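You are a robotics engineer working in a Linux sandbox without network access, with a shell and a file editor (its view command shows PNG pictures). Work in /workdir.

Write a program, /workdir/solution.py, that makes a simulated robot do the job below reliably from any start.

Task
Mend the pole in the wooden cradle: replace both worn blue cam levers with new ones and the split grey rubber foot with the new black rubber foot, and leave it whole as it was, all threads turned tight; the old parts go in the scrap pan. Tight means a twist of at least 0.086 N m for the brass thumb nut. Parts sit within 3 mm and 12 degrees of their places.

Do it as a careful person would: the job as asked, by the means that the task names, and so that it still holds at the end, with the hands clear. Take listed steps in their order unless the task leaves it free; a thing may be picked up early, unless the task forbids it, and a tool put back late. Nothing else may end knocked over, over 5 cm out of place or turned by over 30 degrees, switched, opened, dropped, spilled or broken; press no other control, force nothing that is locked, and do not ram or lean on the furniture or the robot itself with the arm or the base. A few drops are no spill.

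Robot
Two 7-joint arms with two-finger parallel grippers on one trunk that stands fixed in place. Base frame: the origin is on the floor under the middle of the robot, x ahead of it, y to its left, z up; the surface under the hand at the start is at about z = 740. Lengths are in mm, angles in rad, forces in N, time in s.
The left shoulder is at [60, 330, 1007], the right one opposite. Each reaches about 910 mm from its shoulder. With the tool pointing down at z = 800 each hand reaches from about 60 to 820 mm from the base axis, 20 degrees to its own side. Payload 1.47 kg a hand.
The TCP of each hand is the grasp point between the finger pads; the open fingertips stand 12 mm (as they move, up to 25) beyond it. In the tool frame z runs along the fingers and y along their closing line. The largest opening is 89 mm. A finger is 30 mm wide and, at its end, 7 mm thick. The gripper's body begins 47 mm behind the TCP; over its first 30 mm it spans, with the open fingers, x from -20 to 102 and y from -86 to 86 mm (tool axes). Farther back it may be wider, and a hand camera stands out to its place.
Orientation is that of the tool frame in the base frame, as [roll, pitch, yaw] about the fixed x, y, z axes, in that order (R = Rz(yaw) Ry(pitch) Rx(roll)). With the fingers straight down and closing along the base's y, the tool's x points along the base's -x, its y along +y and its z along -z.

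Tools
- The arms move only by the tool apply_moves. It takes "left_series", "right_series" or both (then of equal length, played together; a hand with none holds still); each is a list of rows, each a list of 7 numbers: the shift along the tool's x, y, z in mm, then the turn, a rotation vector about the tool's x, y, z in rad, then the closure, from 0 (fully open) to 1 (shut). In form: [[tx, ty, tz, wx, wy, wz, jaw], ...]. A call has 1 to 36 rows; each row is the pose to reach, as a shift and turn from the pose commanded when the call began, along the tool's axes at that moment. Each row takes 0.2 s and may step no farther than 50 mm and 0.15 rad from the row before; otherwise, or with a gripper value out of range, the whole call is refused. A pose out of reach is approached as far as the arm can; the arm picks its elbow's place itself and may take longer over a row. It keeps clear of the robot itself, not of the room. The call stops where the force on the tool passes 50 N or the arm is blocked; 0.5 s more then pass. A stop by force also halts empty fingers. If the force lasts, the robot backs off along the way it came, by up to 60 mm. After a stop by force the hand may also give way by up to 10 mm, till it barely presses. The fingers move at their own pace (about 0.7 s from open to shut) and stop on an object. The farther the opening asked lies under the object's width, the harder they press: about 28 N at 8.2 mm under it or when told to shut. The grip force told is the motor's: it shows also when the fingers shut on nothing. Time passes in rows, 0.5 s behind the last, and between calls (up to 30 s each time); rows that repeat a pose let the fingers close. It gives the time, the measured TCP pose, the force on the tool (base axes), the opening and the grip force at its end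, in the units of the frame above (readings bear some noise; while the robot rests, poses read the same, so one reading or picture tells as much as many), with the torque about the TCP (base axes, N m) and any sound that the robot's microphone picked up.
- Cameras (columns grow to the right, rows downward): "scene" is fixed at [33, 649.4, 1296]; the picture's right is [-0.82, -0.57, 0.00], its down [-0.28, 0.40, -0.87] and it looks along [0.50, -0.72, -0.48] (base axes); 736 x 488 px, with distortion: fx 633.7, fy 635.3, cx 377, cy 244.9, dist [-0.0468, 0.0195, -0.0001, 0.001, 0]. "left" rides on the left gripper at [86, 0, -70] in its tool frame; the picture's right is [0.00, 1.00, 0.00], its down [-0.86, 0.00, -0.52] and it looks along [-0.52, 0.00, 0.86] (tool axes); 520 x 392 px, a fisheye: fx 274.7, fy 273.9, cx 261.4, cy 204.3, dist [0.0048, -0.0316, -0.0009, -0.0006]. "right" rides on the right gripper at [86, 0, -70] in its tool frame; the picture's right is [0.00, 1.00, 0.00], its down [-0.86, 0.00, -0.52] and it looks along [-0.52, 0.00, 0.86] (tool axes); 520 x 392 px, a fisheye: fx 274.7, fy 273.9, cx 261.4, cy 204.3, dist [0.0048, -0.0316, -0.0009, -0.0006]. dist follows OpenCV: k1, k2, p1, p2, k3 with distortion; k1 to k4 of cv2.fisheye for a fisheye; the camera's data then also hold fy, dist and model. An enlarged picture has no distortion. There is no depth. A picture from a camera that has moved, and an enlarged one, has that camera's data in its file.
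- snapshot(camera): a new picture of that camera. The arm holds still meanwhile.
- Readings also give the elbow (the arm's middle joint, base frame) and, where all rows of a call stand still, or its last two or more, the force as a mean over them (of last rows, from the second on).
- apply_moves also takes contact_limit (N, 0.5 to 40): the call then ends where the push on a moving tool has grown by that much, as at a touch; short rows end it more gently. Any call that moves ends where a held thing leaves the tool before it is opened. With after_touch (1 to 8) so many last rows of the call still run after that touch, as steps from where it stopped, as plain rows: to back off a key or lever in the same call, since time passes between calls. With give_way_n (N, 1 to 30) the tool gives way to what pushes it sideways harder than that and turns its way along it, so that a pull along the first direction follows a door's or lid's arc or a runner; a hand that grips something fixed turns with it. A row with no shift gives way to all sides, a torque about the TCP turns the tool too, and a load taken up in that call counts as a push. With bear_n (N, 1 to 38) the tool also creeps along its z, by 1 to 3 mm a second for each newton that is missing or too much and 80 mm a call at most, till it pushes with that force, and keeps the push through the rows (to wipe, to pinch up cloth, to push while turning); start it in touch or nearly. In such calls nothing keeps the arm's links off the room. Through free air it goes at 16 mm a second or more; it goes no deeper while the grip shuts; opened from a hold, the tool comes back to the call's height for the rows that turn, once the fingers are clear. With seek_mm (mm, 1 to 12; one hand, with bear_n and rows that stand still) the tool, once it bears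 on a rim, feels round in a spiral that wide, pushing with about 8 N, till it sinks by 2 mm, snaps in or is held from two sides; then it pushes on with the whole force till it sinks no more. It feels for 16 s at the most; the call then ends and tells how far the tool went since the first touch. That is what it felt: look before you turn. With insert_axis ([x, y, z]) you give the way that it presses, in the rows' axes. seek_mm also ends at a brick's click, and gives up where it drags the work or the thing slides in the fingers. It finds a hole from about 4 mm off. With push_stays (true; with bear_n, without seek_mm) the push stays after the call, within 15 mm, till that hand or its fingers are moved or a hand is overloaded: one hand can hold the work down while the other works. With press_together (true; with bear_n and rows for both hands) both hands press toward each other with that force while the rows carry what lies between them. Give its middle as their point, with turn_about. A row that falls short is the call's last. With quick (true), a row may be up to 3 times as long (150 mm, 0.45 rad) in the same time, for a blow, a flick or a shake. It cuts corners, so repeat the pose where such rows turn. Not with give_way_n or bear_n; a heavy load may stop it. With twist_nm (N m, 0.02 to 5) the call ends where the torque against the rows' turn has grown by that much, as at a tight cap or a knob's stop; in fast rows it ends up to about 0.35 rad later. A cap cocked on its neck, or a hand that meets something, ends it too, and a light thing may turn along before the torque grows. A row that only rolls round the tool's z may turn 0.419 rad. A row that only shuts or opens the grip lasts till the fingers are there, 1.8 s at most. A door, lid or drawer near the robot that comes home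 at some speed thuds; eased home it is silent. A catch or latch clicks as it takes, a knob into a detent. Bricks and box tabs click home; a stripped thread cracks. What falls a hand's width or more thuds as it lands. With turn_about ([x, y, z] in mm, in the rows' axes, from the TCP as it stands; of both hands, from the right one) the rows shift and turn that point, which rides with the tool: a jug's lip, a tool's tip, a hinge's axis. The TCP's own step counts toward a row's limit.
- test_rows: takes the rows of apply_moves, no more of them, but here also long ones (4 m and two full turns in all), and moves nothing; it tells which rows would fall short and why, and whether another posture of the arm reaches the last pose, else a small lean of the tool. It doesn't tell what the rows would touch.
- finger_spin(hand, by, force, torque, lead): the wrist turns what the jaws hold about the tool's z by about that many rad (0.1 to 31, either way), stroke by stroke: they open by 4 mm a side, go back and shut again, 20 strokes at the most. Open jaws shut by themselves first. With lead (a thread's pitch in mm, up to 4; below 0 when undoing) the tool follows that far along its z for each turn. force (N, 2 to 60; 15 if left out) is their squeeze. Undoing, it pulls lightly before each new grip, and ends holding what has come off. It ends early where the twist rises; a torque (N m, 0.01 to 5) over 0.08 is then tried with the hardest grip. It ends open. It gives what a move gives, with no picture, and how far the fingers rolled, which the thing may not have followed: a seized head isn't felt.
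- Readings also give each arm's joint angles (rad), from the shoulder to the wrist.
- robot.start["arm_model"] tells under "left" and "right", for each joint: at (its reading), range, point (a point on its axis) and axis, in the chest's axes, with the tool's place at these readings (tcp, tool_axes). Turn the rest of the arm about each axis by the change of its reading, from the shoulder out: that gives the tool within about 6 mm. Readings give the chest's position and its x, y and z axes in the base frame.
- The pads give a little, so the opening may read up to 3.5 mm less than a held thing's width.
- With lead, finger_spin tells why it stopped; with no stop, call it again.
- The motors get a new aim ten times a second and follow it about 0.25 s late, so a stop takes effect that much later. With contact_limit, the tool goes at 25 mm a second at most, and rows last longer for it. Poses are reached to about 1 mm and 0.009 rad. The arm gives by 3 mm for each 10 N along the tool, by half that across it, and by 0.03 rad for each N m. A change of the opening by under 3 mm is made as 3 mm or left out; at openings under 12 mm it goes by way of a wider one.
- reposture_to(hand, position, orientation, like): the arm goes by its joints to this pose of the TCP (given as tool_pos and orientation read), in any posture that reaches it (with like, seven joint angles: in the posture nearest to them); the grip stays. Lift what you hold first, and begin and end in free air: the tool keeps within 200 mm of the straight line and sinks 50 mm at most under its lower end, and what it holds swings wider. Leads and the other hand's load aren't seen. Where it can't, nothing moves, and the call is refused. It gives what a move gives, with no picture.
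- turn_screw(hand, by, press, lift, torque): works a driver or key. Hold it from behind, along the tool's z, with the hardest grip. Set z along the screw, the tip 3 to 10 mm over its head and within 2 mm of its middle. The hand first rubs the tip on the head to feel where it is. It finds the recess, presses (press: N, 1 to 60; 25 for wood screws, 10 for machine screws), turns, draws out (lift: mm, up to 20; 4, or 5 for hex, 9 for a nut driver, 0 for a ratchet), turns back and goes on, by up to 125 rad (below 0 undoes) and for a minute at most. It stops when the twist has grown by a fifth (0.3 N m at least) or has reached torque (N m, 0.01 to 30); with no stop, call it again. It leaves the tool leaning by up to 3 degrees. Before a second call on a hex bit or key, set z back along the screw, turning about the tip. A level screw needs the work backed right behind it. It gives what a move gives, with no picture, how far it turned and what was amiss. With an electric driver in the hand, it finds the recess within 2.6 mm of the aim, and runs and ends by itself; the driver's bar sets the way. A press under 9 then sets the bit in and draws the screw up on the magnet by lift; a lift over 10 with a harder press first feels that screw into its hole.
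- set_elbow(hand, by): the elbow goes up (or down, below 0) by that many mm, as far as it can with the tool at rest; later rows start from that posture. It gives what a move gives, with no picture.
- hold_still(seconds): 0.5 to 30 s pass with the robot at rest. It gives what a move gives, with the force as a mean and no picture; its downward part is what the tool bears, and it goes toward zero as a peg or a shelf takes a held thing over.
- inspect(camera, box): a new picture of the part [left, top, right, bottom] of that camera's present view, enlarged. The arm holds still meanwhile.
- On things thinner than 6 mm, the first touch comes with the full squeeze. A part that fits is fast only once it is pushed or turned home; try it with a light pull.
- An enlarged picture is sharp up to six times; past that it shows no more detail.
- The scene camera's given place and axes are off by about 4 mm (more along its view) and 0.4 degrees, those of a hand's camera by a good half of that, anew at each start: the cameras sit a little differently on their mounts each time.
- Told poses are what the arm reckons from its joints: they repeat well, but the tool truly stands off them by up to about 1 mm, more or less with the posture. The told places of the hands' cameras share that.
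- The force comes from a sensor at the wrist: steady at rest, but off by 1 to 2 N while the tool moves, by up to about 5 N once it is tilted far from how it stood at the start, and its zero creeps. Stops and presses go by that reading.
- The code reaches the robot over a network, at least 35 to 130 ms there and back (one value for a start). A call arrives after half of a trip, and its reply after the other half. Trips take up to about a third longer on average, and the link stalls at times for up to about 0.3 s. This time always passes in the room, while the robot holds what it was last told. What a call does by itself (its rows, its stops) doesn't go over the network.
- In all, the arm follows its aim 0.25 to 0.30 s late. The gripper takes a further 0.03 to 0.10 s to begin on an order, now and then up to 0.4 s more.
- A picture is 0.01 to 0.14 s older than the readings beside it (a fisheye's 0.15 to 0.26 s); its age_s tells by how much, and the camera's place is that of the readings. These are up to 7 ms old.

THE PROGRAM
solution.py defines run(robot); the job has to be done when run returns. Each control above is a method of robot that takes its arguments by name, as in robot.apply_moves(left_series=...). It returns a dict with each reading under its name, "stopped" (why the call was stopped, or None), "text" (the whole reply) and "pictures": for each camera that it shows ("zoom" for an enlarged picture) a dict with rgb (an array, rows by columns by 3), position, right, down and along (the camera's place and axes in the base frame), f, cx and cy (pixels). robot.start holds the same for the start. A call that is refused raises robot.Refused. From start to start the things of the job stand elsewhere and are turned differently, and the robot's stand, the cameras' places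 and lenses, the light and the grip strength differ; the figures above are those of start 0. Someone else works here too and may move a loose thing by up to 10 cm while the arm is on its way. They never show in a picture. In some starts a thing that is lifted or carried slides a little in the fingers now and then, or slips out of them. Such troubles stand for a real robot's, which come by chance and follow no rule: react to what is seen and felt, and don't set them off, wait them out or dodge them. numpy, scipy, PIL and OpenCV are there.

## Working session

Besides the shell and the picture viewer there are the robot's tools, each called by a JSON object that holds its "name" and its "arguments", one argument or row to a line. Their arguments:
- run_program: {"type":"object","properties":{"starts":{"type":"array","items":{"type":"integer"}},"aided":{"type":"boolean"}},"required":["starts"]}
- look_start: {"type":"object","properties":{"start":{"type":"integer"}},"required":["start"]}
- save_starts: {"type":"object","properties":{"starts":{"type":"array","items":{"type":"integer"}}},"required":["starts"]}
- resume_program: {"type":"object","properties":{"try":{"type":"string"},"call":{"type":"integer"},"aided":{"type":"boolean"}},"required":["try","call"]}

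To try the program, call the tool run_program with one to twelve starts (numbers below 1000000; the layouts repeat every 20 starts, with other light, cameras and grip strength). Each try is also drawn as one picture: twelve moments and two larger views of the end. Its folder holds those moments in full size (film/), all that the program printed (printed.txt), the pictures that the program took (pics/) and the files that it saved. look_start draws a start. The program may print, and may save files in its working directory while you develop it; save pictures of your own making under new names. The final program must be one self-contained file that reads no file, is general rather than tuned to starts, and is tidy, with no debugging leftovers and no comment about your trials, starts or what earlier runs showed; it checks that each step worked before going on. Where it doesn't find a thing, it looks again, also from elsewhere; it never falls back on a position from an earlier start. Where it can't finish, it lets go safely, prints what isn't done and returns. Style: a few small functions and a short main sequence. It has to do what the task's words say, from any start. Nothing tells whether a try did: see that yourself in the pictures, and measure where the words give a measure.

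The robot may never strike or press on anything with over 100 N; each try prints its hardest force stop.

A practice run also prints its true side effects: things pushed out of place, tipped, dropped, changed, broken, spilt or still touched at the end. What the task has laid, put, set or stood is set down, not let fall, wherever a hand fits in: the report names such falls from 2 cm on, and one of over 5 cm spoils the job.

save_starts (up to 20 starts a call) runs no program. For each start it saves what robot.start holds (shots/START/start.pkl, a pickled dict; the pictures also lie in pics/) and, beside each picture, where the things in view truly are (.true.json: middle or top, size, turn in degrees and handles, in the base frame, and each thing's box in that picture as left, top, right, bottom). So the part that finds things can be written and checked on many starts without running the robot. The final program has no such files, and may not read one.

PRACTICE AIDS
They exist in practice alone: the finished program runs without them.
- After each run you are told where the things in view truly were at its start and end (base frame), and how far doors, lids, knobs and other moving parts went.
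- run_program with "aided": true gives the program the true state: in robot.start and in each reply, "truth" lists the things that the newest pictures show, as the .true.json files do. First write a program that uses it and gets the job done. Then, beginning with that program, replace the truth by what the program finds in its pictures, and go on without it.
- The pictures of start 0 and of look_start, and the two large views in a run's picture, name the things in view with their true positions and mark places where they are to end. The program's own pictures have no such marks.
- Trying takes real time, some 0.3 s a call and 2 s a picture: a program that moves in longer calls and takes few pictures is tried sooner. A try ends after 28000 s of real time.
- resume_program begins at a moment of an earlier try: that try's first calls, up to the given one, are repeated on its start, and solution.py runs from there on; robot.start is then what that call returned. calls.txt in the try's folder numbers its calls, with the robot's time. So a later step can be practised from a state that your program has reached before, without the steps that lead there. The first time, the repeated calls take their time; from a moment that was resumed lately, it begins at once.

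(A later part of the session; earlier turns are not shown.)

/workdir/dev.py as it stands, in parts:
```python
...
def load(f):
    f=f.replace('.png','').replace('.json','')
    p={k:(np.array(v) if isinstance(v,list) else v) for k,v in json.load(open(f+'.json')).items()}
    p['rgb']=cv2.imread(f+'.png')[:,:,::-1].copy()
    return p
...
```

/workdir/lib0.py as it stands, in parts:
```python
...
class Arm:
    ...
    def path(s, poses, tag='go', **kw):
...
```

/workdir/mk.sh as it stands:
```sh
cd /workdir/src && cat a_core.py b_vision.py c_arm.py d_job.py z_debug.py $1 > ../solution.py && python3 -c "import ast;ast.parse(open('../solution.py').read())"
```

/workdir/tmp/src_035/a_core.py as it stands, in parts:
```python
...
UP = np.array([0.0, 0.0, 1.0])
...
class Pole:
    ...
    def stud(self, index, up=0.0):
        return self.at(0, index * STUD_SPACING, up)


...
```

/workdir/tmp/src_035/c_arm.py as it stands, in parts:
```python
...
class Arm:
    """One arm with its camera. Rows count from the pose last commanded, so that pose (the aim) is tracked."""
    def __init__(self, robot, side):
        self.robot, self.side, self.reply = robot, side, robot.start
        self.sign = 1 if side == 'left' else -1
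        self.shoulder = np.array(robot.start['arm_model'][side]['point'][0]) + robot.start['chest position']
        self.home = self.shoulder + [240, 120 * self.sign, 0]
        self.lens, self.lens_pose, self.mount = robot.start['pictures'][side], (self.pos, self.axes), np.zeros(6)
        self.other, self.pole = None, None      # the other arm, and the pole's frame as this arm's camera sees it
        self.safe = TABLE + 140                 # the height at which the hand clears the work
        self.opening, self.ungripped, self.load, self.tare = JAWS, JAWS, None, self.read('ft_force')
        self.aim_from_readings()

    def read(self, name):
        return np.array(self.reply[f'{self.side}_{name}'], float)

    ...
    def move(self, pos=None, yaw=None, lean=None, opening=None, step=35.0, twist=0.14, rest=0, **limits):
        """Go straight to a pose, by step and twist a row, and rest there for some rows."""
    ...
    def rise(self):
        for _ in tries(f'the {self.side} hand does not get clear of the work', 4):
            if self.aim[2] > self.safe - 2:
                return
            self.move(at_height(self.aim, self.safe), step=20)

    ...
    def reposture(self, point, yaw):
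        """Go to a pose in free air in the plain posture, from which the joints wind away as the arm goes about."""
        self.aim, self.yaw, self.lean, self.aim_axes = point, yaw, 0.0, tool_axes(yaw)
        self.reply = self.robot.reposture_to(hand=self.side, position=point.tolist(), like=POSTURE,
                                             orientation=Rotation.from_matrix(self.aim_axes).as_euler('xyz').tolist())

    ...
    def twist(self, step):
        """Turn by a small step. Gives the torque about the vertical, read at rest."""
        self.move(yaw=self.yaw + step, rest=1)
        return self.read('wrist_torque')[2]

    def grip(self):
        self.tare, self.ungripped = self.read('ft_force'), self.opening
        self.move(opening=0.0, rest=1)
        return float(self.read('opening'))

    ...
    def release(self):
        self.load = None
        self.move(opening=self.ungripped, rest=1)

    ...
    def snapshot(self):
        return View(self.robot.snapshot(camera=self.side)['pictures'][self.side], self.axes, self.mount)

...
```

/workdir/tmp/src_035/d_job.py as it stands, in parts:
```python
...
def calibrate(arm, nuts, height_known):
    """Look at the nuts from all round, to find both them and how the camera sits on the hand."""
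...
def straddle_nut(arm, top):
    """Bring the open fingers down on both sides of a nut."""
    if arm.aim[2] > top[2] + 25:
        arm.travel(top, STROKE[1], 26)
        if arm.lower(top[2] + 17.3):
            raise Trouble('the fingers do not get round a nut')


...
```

View /workdir/runs/035_start126/film.png

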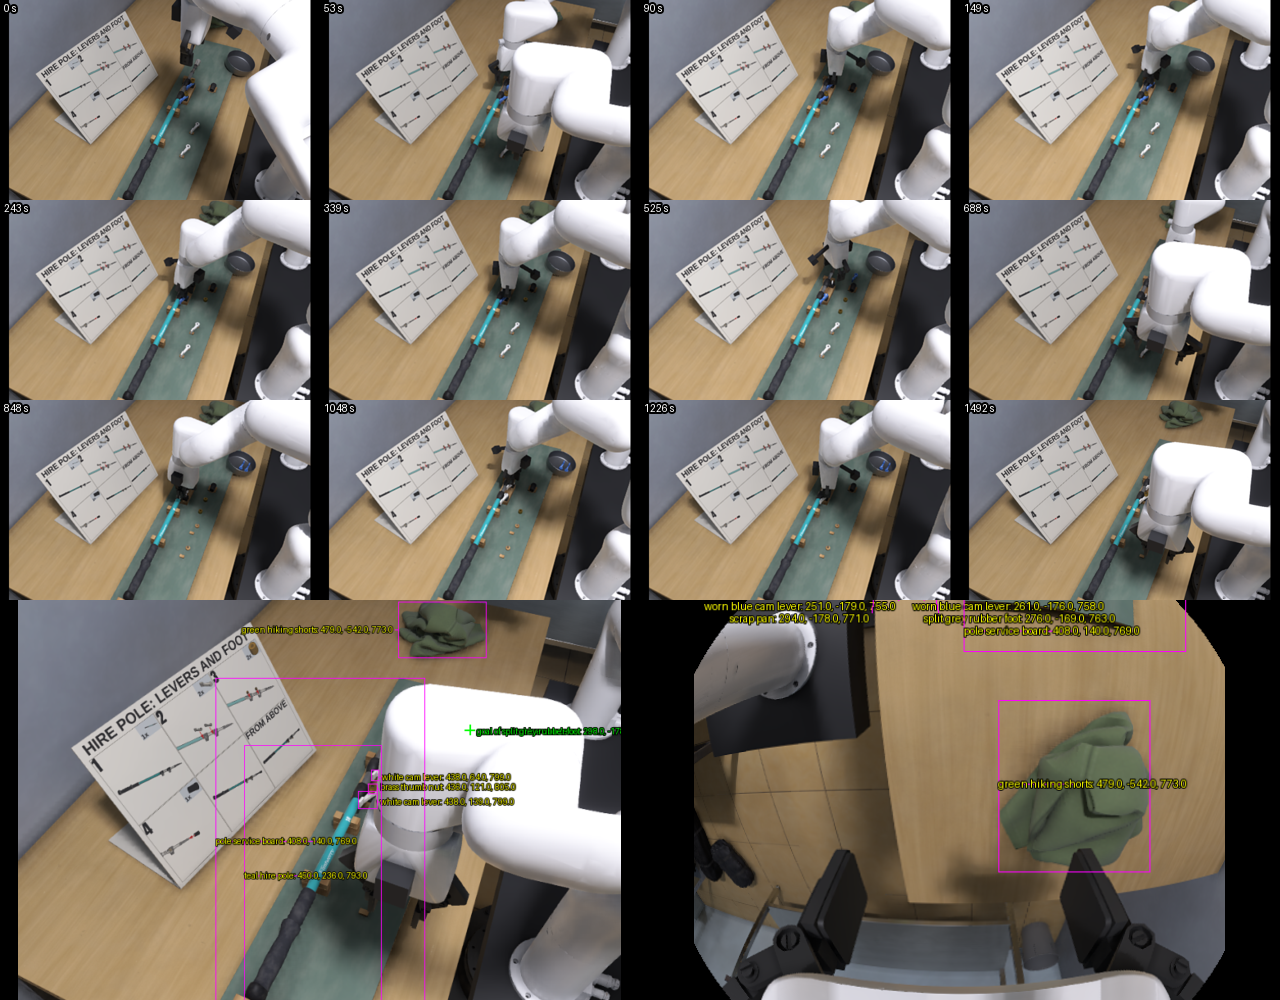

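View /workdir/runs/035_start134/film.png

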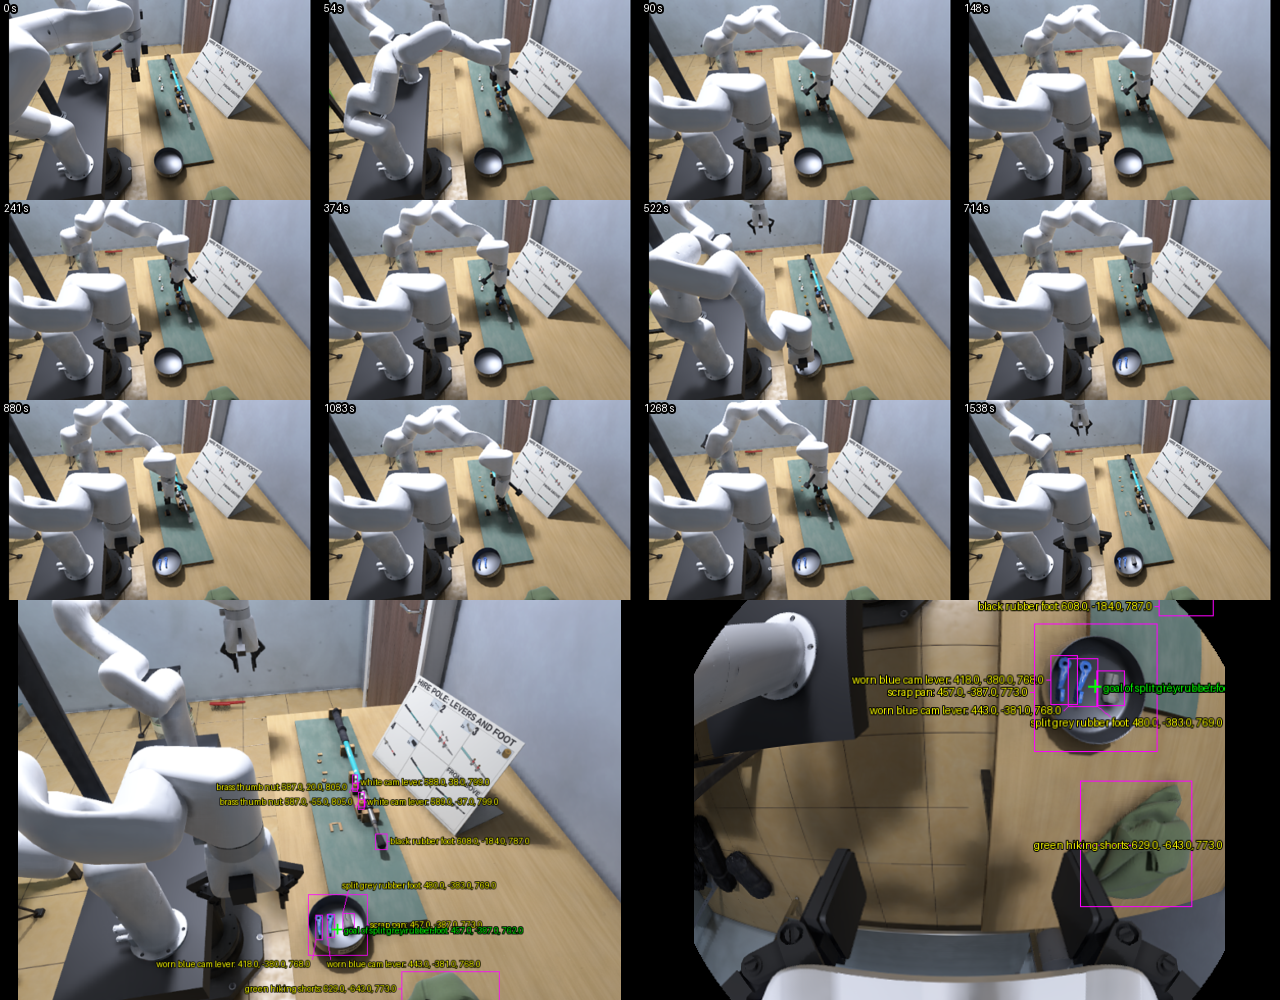

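```bash
cd /workdir && cat src/t_undo.py; echo ----; cat src/t_twist.py | head -50; tail -2 runs/035_start126/calls.txt runs/035_start130/calls.txt; python3 - <<'E'
from PIL import Image, ImageDraw
import glob,os
fs=sorted(glob.glob('runs/035_start134/pics/*.png'),key=lambda f:int(os.path.basename(f).split('_')[0]))[-20:]
W,H=320,250
M=Image.new('RGB',(W*5,H*4))
for i,f in enumerate(fs):
    im=Image.open(f).convert('RGB'); im.thumbnail((W,H))
    ImageDraw.Draw(im).text((4,4),os.path.basename(f),fill=(255,255,0))
    M.paste(im,((i%5)*W,(i//5)*H))
M.save('tmp/m134_foot.png')
E
sed -n 822,880p runs/035_start134/calls.txt | awk '{printf "%s:%s:%s ",$1,$2,substr($4,1,4)}'
```

```text
# practice only: how tight is the nut after tighten()?  And does an upside-down nut get righted?
def _true_yaw(arm, top):
    t = arm.robot.snapshot(camera=arm.side).get('truth', [])
    return [(x['yaw'], round(x['centre'][2], 2)) for x in t if 'nut' in x['name'] and apart(x['centre'], top) < 10]

def _undo(arm, top, tag):
    straddle_nut(arm, top)
    arm.move(top + 17.3 * UP, 0.6, opening=26, twist=0.4, rest=2)
    zero, before = np.mean([arm.twist(0) for _ in range(5)]), _true_yaw(arm, top)
    arm.grip(); out = []
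    for k in range(16):
        arm.move(yaw=arm.yaw + 0.035, rest=1); out.append(zero - arm.read('wrist_torque')[2])
    log('TRIAL undo', tag, 'peak', max(out) * 10, np.array(out) * 10, before, _true_yaw(arm, top))
    arm.move(yaw=2.6, rest=1)
    arm.release()

def _practise(left, right):
    arm = left
    arm.reposture(arm.home, np.pi / 2)
    T = sorted([np.array(t['centre']) for t in arm.robot.start['truth'] if 'nut' in t['name']], key=lambda p: p[1])
    calibrate(left, np.array([at_height(p, 811) for p in T]), True)
    top = left.pole.stud(0)
    _undo(left, top, 'first')
    for k in range(2):
        tighten(left, top)
        _undo(left, top, k)
    tighten(left, top)
    left.rise()

def run(robot):
    left, right = Arm(robot, 'left'), Arm(robot, 'right')
    left.other, right.other = right, left
    try: _practise(left, right)
    except (Trouble, robot.Refused) as e: log_failure(robot, e)
    finally: pickle.dump(_VIEWS, open('views.pkl', 'wb'))
_FLIP = False
----

def run(robot):
    left, right = Arm(robot, 'left'), Arm(robot, 'right')
    left.get_ready(); right.get_ready()
    T = sorted([np.array(t['centre']) for t in robot.start['truth'] if 'nut' in t['name']], key=lambda p: p[1])
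    sightings, nuts = calibrate(left, np.array([at_height(p, 811) for p in T]), True)
    arm = left; top = nuts[0]
    def ny():
        t = robot.snapshot(camera='left')['truth']
        return [x['yaw'] for x in t if 'nut' in x['name'] and apart(x['centre'], top) < 10]
    def tz(): return float(arm.read('wrist_torque')[2])
    def fy(): return wrap(bearing(arm.axes[:, 1]) - np.pi / 2)
    arm.travel(top, 1.0, 26); arm.settle(top + 29 * UP); arm.lower(top[2] + 17.0, 3.0)
    arm.move(rest=2); log('zero', tz(), ny(), [k for k in arm.reply if k.startswith('left')])
    arm.grip(); log('grip', tz(), arm.read('grasp_force'), ny())
    for k in range(10):
        arm.move(yaw=arm.yaw + 0.05, rest=1); log('undo', fy(), tz(), ny() if k % 2 else '')
    arm.move(yaw=2.5, rest=1); log('undone', fy(), tz(), ny())
    arm.release(26); arm.move(yaw=2.8, rest=1); arm.grip()
    stopped = arm.move(yaw=0.3, twist=0.07, twist_nm=0.11); log('twist', stopped, fy(), tz(), ny(), arm.reply['stopped'])
    arm.move(rest=2); log('rest', fy(), tz(), ny())
    arm.release(26); log('open', tz(), ny()); arm.move(yaw=2.8, twist=0.4, rest=1); arm.grip(); log('grip', fy(), tz(), ny())
    stopped = arm.move(yaw=0.3, twist=0.07, twist_nm=0.11); log('twist', stopped, fy(), tz(), ny())
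    arm.release(26); arm.move(yaw=2.8, twist=0.4, rest=1); log('open', tz()); arm.grip(); log('grip', fy(), tz(), ny())
    out = []
    for k in range(24):
        arm.move(yaw=arm.yaw - 0.04, rest=1); out.append(f"{tz():.2f}" + (str(ny()) if k % 4 == 3 else '') + str(arm.reply.get('heard', '')))
    log('more', *out)
    arm.release(26); arm.move(yaw=1.0, twist=0.4, rest=1); arm.grip(); out = []
    for k in range(12):
        arm.move(yaw=arm.yaw + 0.04, rest=1); out.append(f"{tz():.2f}" + (str(ny()) if k % 4 == 3 else ''))
    log('undo', *out)
    arm.release(26); arm.rise()
822:1394.0:appl 823:1394.9:repo 824:1396.3:appl 825:1398.5:appl 826:1402.0:appl 827:1406.1:appl 828:1407.3:appl 829:1408.8:appl 830:1410.8:appl 831:1410.8:snap 832:1413.7:appl 833:1415.3:appl 834:1415.4:insp 835:1417.4:appl 836:1417.5:insp 837:1419.5:appl 838:1419.6:insp 839:1426.0:appl 840:1430.0:appl 841:1432.2:appl 842:1433.7:appl 843:1435.1:appl 844:1436.7:appl 845:1437.9:appl 846:1439.6:appl 847:1439.6:insp 848:1441.7:appl 849:1441.8:insp 850:1443.8:appl 851:1443.9:insp 852:1449.0:appl 853:1449.1:snap 854:1451.5:appl 855:1453.1:appl 856:1453.2:insp 857:1455.2:appl 858:1455.3:insp 859:1457.3:appl 860:1457.4:insp 861:1463.6:appl 862:1467.6:appl 863:1469.8:appl 864:1471.3:appl 865:1473.9:appl 866:1477.5:appl 867:1480.5:appl 868:1482.8:appl 869:1484.2:appl 870:1485.6:appl 871:1487.5:appl 872:1490.5:appl 873:1492.7:appl 874:1496.2:appl 875:1497.2:appl 876:1498.2:appl 877:1499.2:appl 878:1500.3:appl 879:1501.3:appl 880:1502.3:appl tail: option used in invalid context -- 2
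```

View /workdir/tmp/m134_foot.png

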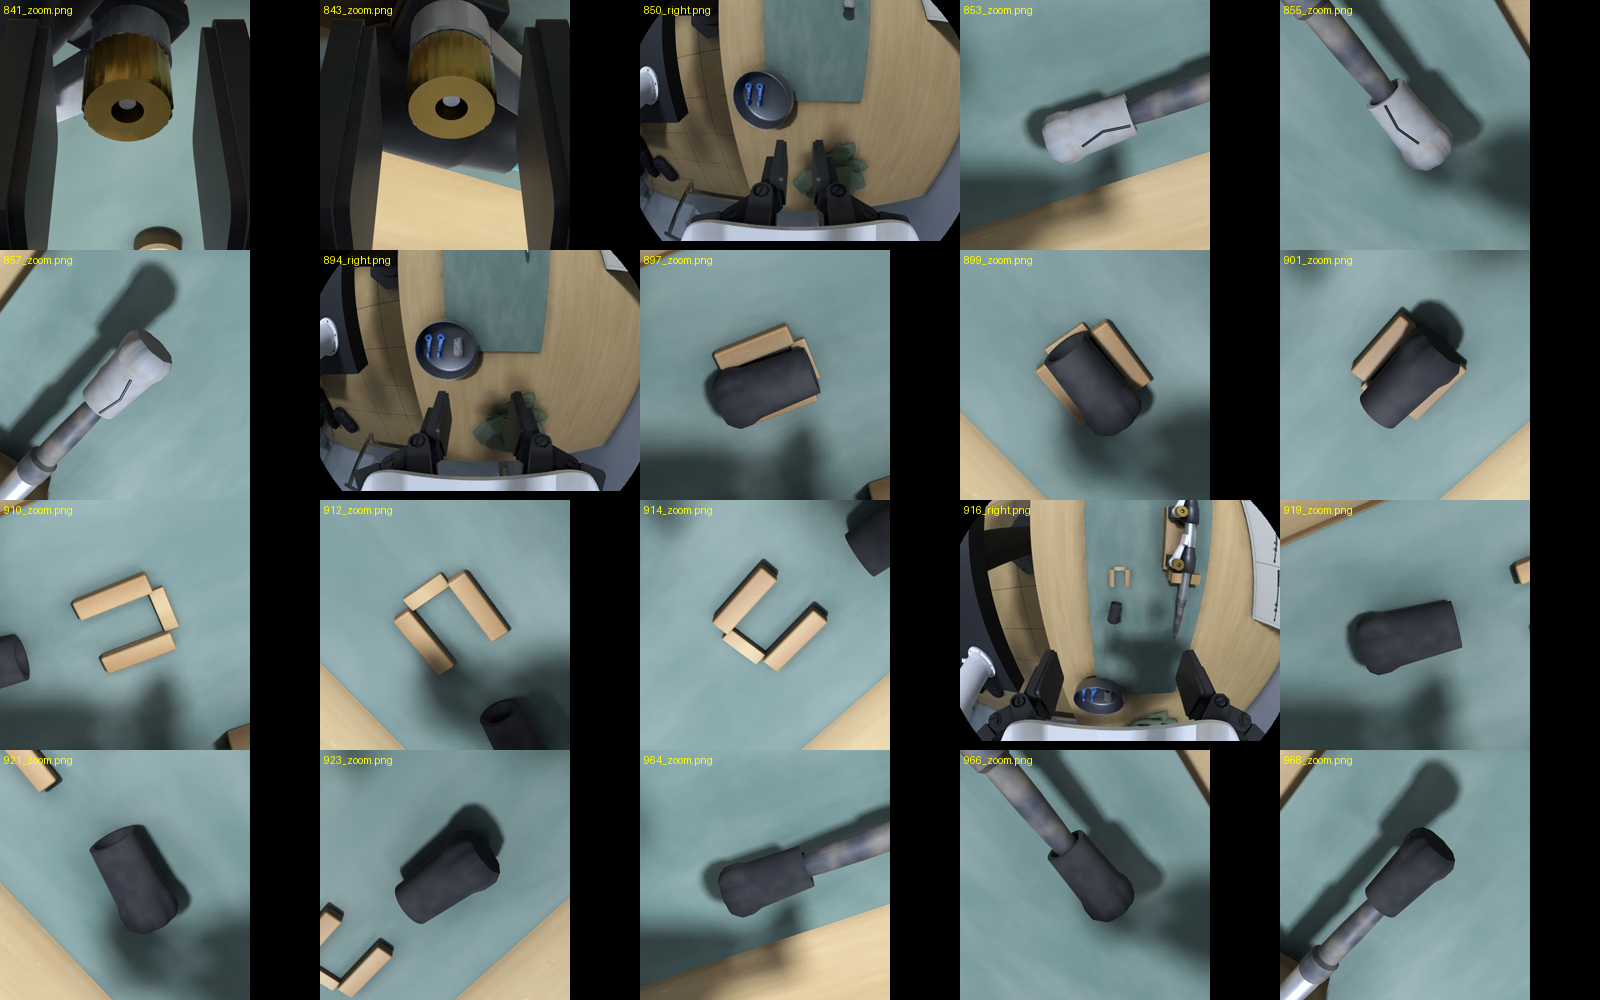

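```bash
cd /workdir && cat > src/t_endtwist.py <<'E'


# practice only: the twist needed to undo each nut at the end of a try
def _undo(arm, top, tag):
    straddle_nut(arm, top)
    arm.move(top + 17.3 * UP, 0.6, opening=26, twist=0.4, rest=2)
    zero = np.mean([arm.twist(0) for _ in range(5)])
    arm.grip(); out = []
    for k in range(16):
        arm.move(yaw=arm.yaw + 0.035, rest=1); out.append(zero - arm.read('wrist_torque')[2])
    print('undo nut', tag, 'peak %.3f' % max(out), np.round(out, 2))
    arm.release(); arm.rise()

def run(robot):
    left, right = Arm(robot, 'left'), Arm(robot, 'right')
    left.other, right.other = right, left
    left.reposture(left.home, np.pi / 2)
    x = 436.0 if left.robot.snapshot(camera='scene') and _which(robot) else 536.0
    calibrate(left, np.array([[x, 46.0, 811.0], [x, 121.0, 811.0]]), True)
    for i in (0, 1):
        _undo(left, left.pole.stud(i), i)

def _which(robot):
    return abs(robot.start['t'] - 1492) < 8
E
sh mk.sh t_endtwist.py; tail -n 1 runs/035_start126/calls.txt; tail -n 1 runs/035_start130/calls.txt
```

```text
914 1491.7 s reposture_to
886 1463.6 s reposture_to
```

{"name": "resume_program", "arguments": {
  "try": "035_start126",
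  "call": 914
}}

```text
start 126: the program crashed; ended at 1492 s after 0 calls; force stops 0; side effects: none; picture: runs/036_start126/film.png
truly, at the start (base frame, mm): white cam lever middle [360.0, 328.0, 770.0], turned -90.0 degrees; white cam lever middle [360.0, 228.0, 770.0], turned -90.0 degrees; brass thumb nut middle [436.0, 120.0, 805.0], turned -90.0 degrees; brass thumb nut middle [436.0, 45.0, 805.0], turned -90.0 degrees; black rubber foot middle [358.0, 10.0, 767.0], turned -90.0 degrees; worn blue cam lever middle [438.0, 138.0, 799.0], turned -90.0 degrees; worn blue cam lever middle [438.0, 63.0, 799.0], turned -90.0 degrees; split grey rubber foot middle [458.0, -84.0, 787.0], turned 180.0 degrees; scrap pan middle [289.0, -175.0, 770.0], turned -75.0 degrees; teal hire pole middle [450.0, 235.0, 793.0], turned -90.0 degrees; pole service board middle [408.0, 140.0, 769.0], turned -90.0 degrees; pole leaflet middle [735.0, 200.0, 873.0], turned -101.0 degrees
truly, at the end (base frame, mm): white cam lever middle [438.0, 139.0, 799.0], turned -92.0 degrees; white cam lever middle [438.0, 64.0, 799.0], turned -93.0 degrees; brass thumb nut middle [436.0, 121.0, 805.0], turned 30.0 degrees; brass thumb nut middle [436.0, 46.0, 805.0], turned -54.0 degrees; black rubber foot middle [458.0, -83.0, 787.0], turned -180.0 degrees; worn blue cam lever middle [261.0, -176.0, 758.0], turned 88.0 degrees; worn blue cam lever middle [251.0, -179.0, 755.0], turned 100.0 degrees; split grey rubber foot middle [276.0, -169.0, 763.0], turned -20.0 degrees; scrap pan middle [294.0, -178.0, 771.0], turned -76.0 degrees; teal hire pole middle [450.0, 236.0, 793.0], turned -90.0 degrees; green hiking shorts middle [479.0, -542.0, 773.0], its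 own corners (two of the hem, then the upper outer ends) [[431.0, -532.0, 741.0], [437.0, -649.0, 741.0], [546.0, -664.0, 745.0], [572.0, -515.0, 743.0]], the middle of its top edge [501.0, -619.0, 741.0], 19% lying open; pole service board middle [408.0, 140.0, 769.0], turned -90.0 degrees
Traceback (most recent call last):
  File "solution.py", line 1239, in run
    left, right = Arm(robot, 'left'), Arm(robot, 'right')
                  ~~~^^^^^^^^^^^^^^^
  File "solution.py", line 386, in __init__
    self.lens, self.lens_pose, self.mount = robot.start['pictures'][side], (self.pos, self.axes), np.zeros(6)
                                            ~~~~~~~~~~~~~~~~~~~~~~~^^^^^^
KeyError: 'left'
```

{"name": "resume_program", "arguments": {
  "try": "035_start130",
  "call": 886
}}

```text
start 130: the program crashed; ended at 1464 s after 0 calls; force stops 0; side effects: none; picture: runs/037_start130/film.png
truly, at the start (base frame, mm): white cam lever middle [460.0, 328.0, 770.0], turned -90.0 degrees; white cam lever middle [460.0, 228.0, 770.0], turned -90.0 degrees; brass thumb nut middle [536.0, 120.0, 805.0], turned -90.0 degrees; brass thumb nut middle [536.0, 45.0, 805.0], turned -90.0 degrees; black rubber foot middle [458.0, 10.0, 767.0], turned -90.0 degrees; worn blue cam lever middle [538.0, 138.0, 799.0], turned -90.0 degrees; worn blue cam lever middle [538.0, 63.0, 799.0], turned -90.0 degrees; split grey rubber foot middle [558.0, -84.0, 787.0], turned 180.0 degrees; scrap pan middle [409.0, -201.0, 773.0], turned 136.0 degrees; pole service board middle [508.0, 140.0, 769.0], turned -90.0 degrees; teal hire pole middle [550.0, 235.0, 793.0], turned -90.0 degrees; pole leaflet middle [808.0, 86.0, 873.0], turned -97.0 degrees
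truly, at the end (base frame, mm): white cam lever middle [538.0, 139.0, 799.0], turned -92.0 degrees; white cam lever middle [538.0, 64.0, 799.0], turned -93.0 degrees; brass thumb nut middle [536.0, 121.0, 805.0], turned -27.0 degrees; brass thumb nut middle [536.0, 46.0, 805.0], turned 27.0 degrees; black rubber foot middle [558.0, -83.0, 787.0], turned 180.0 degrees; worn blue cam lever middle [365.0, -200.0, 758.0], turned 82.0 degrees; worn blue cam lever middle [355.0, -202.0, 756.0], turned 95.0 degrees; split grey rubber foot middle [380.0, -197.0, 764.0], turned -29.0 degrees; scrap pan middle [398.0, -204.0, 772.0], turned 136.0 degrees; teal hire pole middle [550.0, 236.0, 793.0], turned -90.0 degrees; green hiking shorts middle [579.0, -542.0, 773.0], its own corners (two of the hem, then the upper outer ends) [[531.0, -532.0, 741.0], [537.0, -649.0, 741.0], [646.0, -664.0, 745.0], [672.0, -515.0, 743.0]], the middle of its top edge [601.0, -619.0, 741.0], 19% lying open
Traceback (most recent call last):
  File "solution.py", line 1239, in run
    left, right = Arm(robot, 'left'), Arm(robot, 'right')
                  ~~~^^^^^^^^^^^^^^^
  File "solution.py", line 386, in __init__
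    self.lens, self.lens_pose, self.mount = robot.start['pictures'][side], (self.pos, self.axes), np.zeros(6)
                                            ~~~~~~~~~~~~~~~~~~~~~~~^^^^^^
KeyError: 'left'
```

```bash
cd /workdir && cp tmp/solution_035.py solution.py && cmp solution.py runs/035_start134/solution.py && echo "final file restored"
```

```text
final file restored
```

```bash
cd /workdir && python3 - <<'E'
import pickle,glob
s=pickle.load(open(sorted(glob.glob('shots/*/start.pkl'))[0],'rb'))
p='src/t_endtwist.py'; t=open(p).read()
t=t.replace('''def run(robot):
''','''_MODEL = %r

def run(robot):
    robot.start.setdefault('arm_model', _MODEL)
    robot.start.setdefault('chest position', [0.0, 0.0, 1007.0])
    robot.start['pictures'] = {c: robot.snapshot(camera=c)['pictures'][c] for c in ('left', 'right')}
''' % {k:{'point':[list(map(float,s['arm_model'][k]['point'][0]))]} for k in ('left','right')})
t=t.replace("left.robot.snapshot(camera='scene') and ","")
open(p,'w').write(t)
E
tail -n 20 src/t_endtwist.py; sh mk.sh t_endtwist.py
```

```text
        arm.move(yaw=arm.yaw + 0.035, rest=1); out.append(zero - arm.read('wrist_torque')[2])
    print('undo nut', tag, 'peak %.3f' % max(out), np.round(out, 2))
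    arm.release(); arm.rise()

_MODEL = {'left': {'point': [[60.0, 330.0, 0.0]]}, 'right': {'point': [[60.0, -330.0, 0.0]]}}

def run(robot):
    robot.start.setdefault('arm_model', _MODEL)
    robot.start.setdefault('chest position', [0.0, 0.0, 1007.0])
    robot.start['pictures'] = {c: robot.snapshot(camera=c)['pictures'][c] for c in ('left', 'right')}
    left, right = Arm(robot, 'left'), Arm(robot, 'right')
    left.other, right.other = right, left
    left.reposture(left.home, np.pi / 2)
    x = 436.0 if _which(robot) else 536.0
    calibrate(left, np.array([[x, 46.0, 811.0], [x, 121.0, 811.0]]), True)
    for i in (0, 1):
        _undo(left, left.pole.stud(i), i)

def _which(robot):
    return abs(robot.start['t'] - 1492) < 8
```

{"name": "resume_program", "arguments": {
  "try": "035_start130",
  "call": 886
}}

```text
start 130: the program ran to its end; ended at 1544 s after 67 calls; force stops 0; side effects: none; picture: runs/038_start130/film.png
truly, at the start (base frame, mm): white cam lever middle [460.0, 328.0, 770.0], turned -90.0 degrees; white cam lever middle [460.0, 228.0, 770.0], turned -90.0 degrees; brass thumb nut middle [536.0, 120.0, 805.0], turned -90.0 degrees; brass thumb nut middle [536.0, 45.0, 805.0], turned -90.0 degrees; black rubber foot middle [458.0, 10.0, 767.0], turned -90.0 degrees; worn blue cam lever middle [538.0, 138.0, 799.0], turned -90.0 degrees; worn blue cam lever middle [538.0, 63.0, 799.0], turned -90.0 degrees; split grey rubber foot middle [558.0, -84.0, 787.0], turned 180.0 degrees; scrap pan middle [409.0, -201.0, 773.0], turned 136.0 degrees; pole service board middle [508.0, 140.0, 769.0], turned -90.0 degrees; teal hire pole middle [550.0, 235.0, 793.0], turned -90.0 degrees; pole leaflet middle [808.0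, 86.0, 873.0], turned -97.0 degrees
truly, at the end (base frame, mm): white cam lever middle [538.0, 140.0, 799.0], turned -90.0 degrees; white cam lever middle [539.0, 65.0, 799.0], turned -92.0 degrees; brass thumb nut middle [537.0, 122.0, 805.0], turned -10.0 degrees; brass thumb nut middle [537.0, 47.0, 805.0], turned 30.0 degrees; black rubber foot middle [558.0, -82.0, 787.0], turned -180.0 degrees; worn blue cam lever middle [365.0, -200.0, 758.0], turned 82.0 degrees; worn blue cam lever middle [354.0, -202.0, 756.0], turned 95.0 degrees; split grey rubber foot middle [380.0, -197.0, 764.0], turned -29.0 degrees; scrap pan middle [398.0, -204.0, 772.0], turned 136.0 degrees; pole service board middle [508.0, 141.0, 769.0], turned -90.0 degrees; teal hire pole middle [551.0, 237.0, 793.0], turned -90.0 degrees; pole leaflet middle [808.0, 86.0, 873.0], turned -97.0 degrees; green hiking shorts middle [579.0, -542.0, 773.0], its own corners (two of the hem, then the upper outer ends) [[531.0, -532.0, 741.0], [537.0, -649.0, 741.0], [646.0, -664.0, 745.0], [672.0, -515.0, 743.0]], the middle of its top edge [601.0, -619.0, 741.0], 19% lying open
undo nut 0 peak 0.184 [0.18 0.16 0.15 0.12 0.12 0.12 0.09 0.08 0.06 0.06 0.06 0.05 0.04 0.04
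 0.07 0.09]
undo nut 1 peak 0.198 [0.06 0.04 0.04 0.07 0.09 0.08 0.15 0.16 0.2  0.14 0.14 0.1  0.08 0.06
 0.07 0.06]
```

{"name": "resume_program", "arguments": {
  "try": "035_start126",
  "call": 914
}}

```text
start 126: the program ran to its end; ended at 1571 s after 67 calls; force stops 0; side effects: none; picture: runs/039_start126/film.png
truly, at the start (base frame, mm): white cam lever middle [360.0, 328.0, 770.0], turned -90.0 degrees; white cam lever middle [360.0, 228.0, 770.0], turned -90.0 degrees; brass thumb nut middle [436.0, 120.0, 805.0], turned -90.0 degrees; brass thumb nut middle [436.0, 45.0, 805.0], turned -90.0 degrees; black rubber foot middle [358.0, 10.0, 767.0], turned -90.0 degrees; worn blue cam lever middle [438.0, 138.0, 799.0], turned -90.0 degrees; worn blue cam lever middle [438.0, 63.0, 799.0], turned -90.0 degrees; split grey rubber foot middle [458.0, -84.0, 787.0], turned 180.0 degrees; scrap pan middle [289.0, -175.0, 770.0], turned -75.0 degrees; teal hire pole middle [450.0, 235.0, 793.0], turned -90.0 degrees; pole service board middle [408.0, 140.0, 769.0], turned -90.0 degrees; pole leaflet middle [735.0, 200.0, 873.0], turned -101.0 degrees
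truly, at the end (base frame, mm): white cam lever middle [437.0, 139.0, 799.0], turned -90.0 degrees; white cam lever middle [438.0, 64.0, 799.0], turned -92.0 degrees; brass thumb nut middle [436.0, 121.0, 805.0], turned 67.0 degrees; brass thumb nut middle [436.0, 46.0, 805.0], turned -45.0 degrees; worn blue cam lever middle [261.0, -176.0, 758.0], turned 88.0 degrees; worn blue cam lever middle [250.0, -179.0, 755.0], turned 100.0 degrees; split grey rubber foot middle [276.0, -169.0, 763.0], turned -20.0 degrees; scrap pan middle [294.0, -178.0, 771.0], turned -76.0 degrees; pole service board middle [408.0, 140.0, 769.0], turned -90.0 degrees; teal hire pole middle [450.0, 236.0, 793.0], turned -90.0 degrees; pole leaflet middle [735.0, 200.0, 873.0], turned -101.0 degrees; green hiking shorts middle [479.0, -542.0, 773.0], its own corners (two of the hem, then the upper outer ends) [[431.0, -532.0, 741.0], [437.0, -649.0, 741.0], [546.0, -664.0, 745.0], [572.0, -515.0, 743.0]], the middle of its top edge [501.0, -619.0, 741.0], 19% lying open
undo nut 0 peak 0.184 [0.12 0.07 0.06 0.07 0.05 0.04 0.04 0.02 0.05 0.07 0.09 0.13 0.18 0.09
 0.11 0.04]
undo nut 1 peak 0.150 [0.15 0.09 0.12 0.08 0.09 0.05 0.04 0.07 0.02 0.02 0.02 0.01 0.01 0.01
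 0.   0.01]
```

```bash
cd /workdir && cp tmp/solution_035.py solution.py && cmp solution.py runs/035_start134/solution.py && echo "final file restored"
```

```text
final file restored
```

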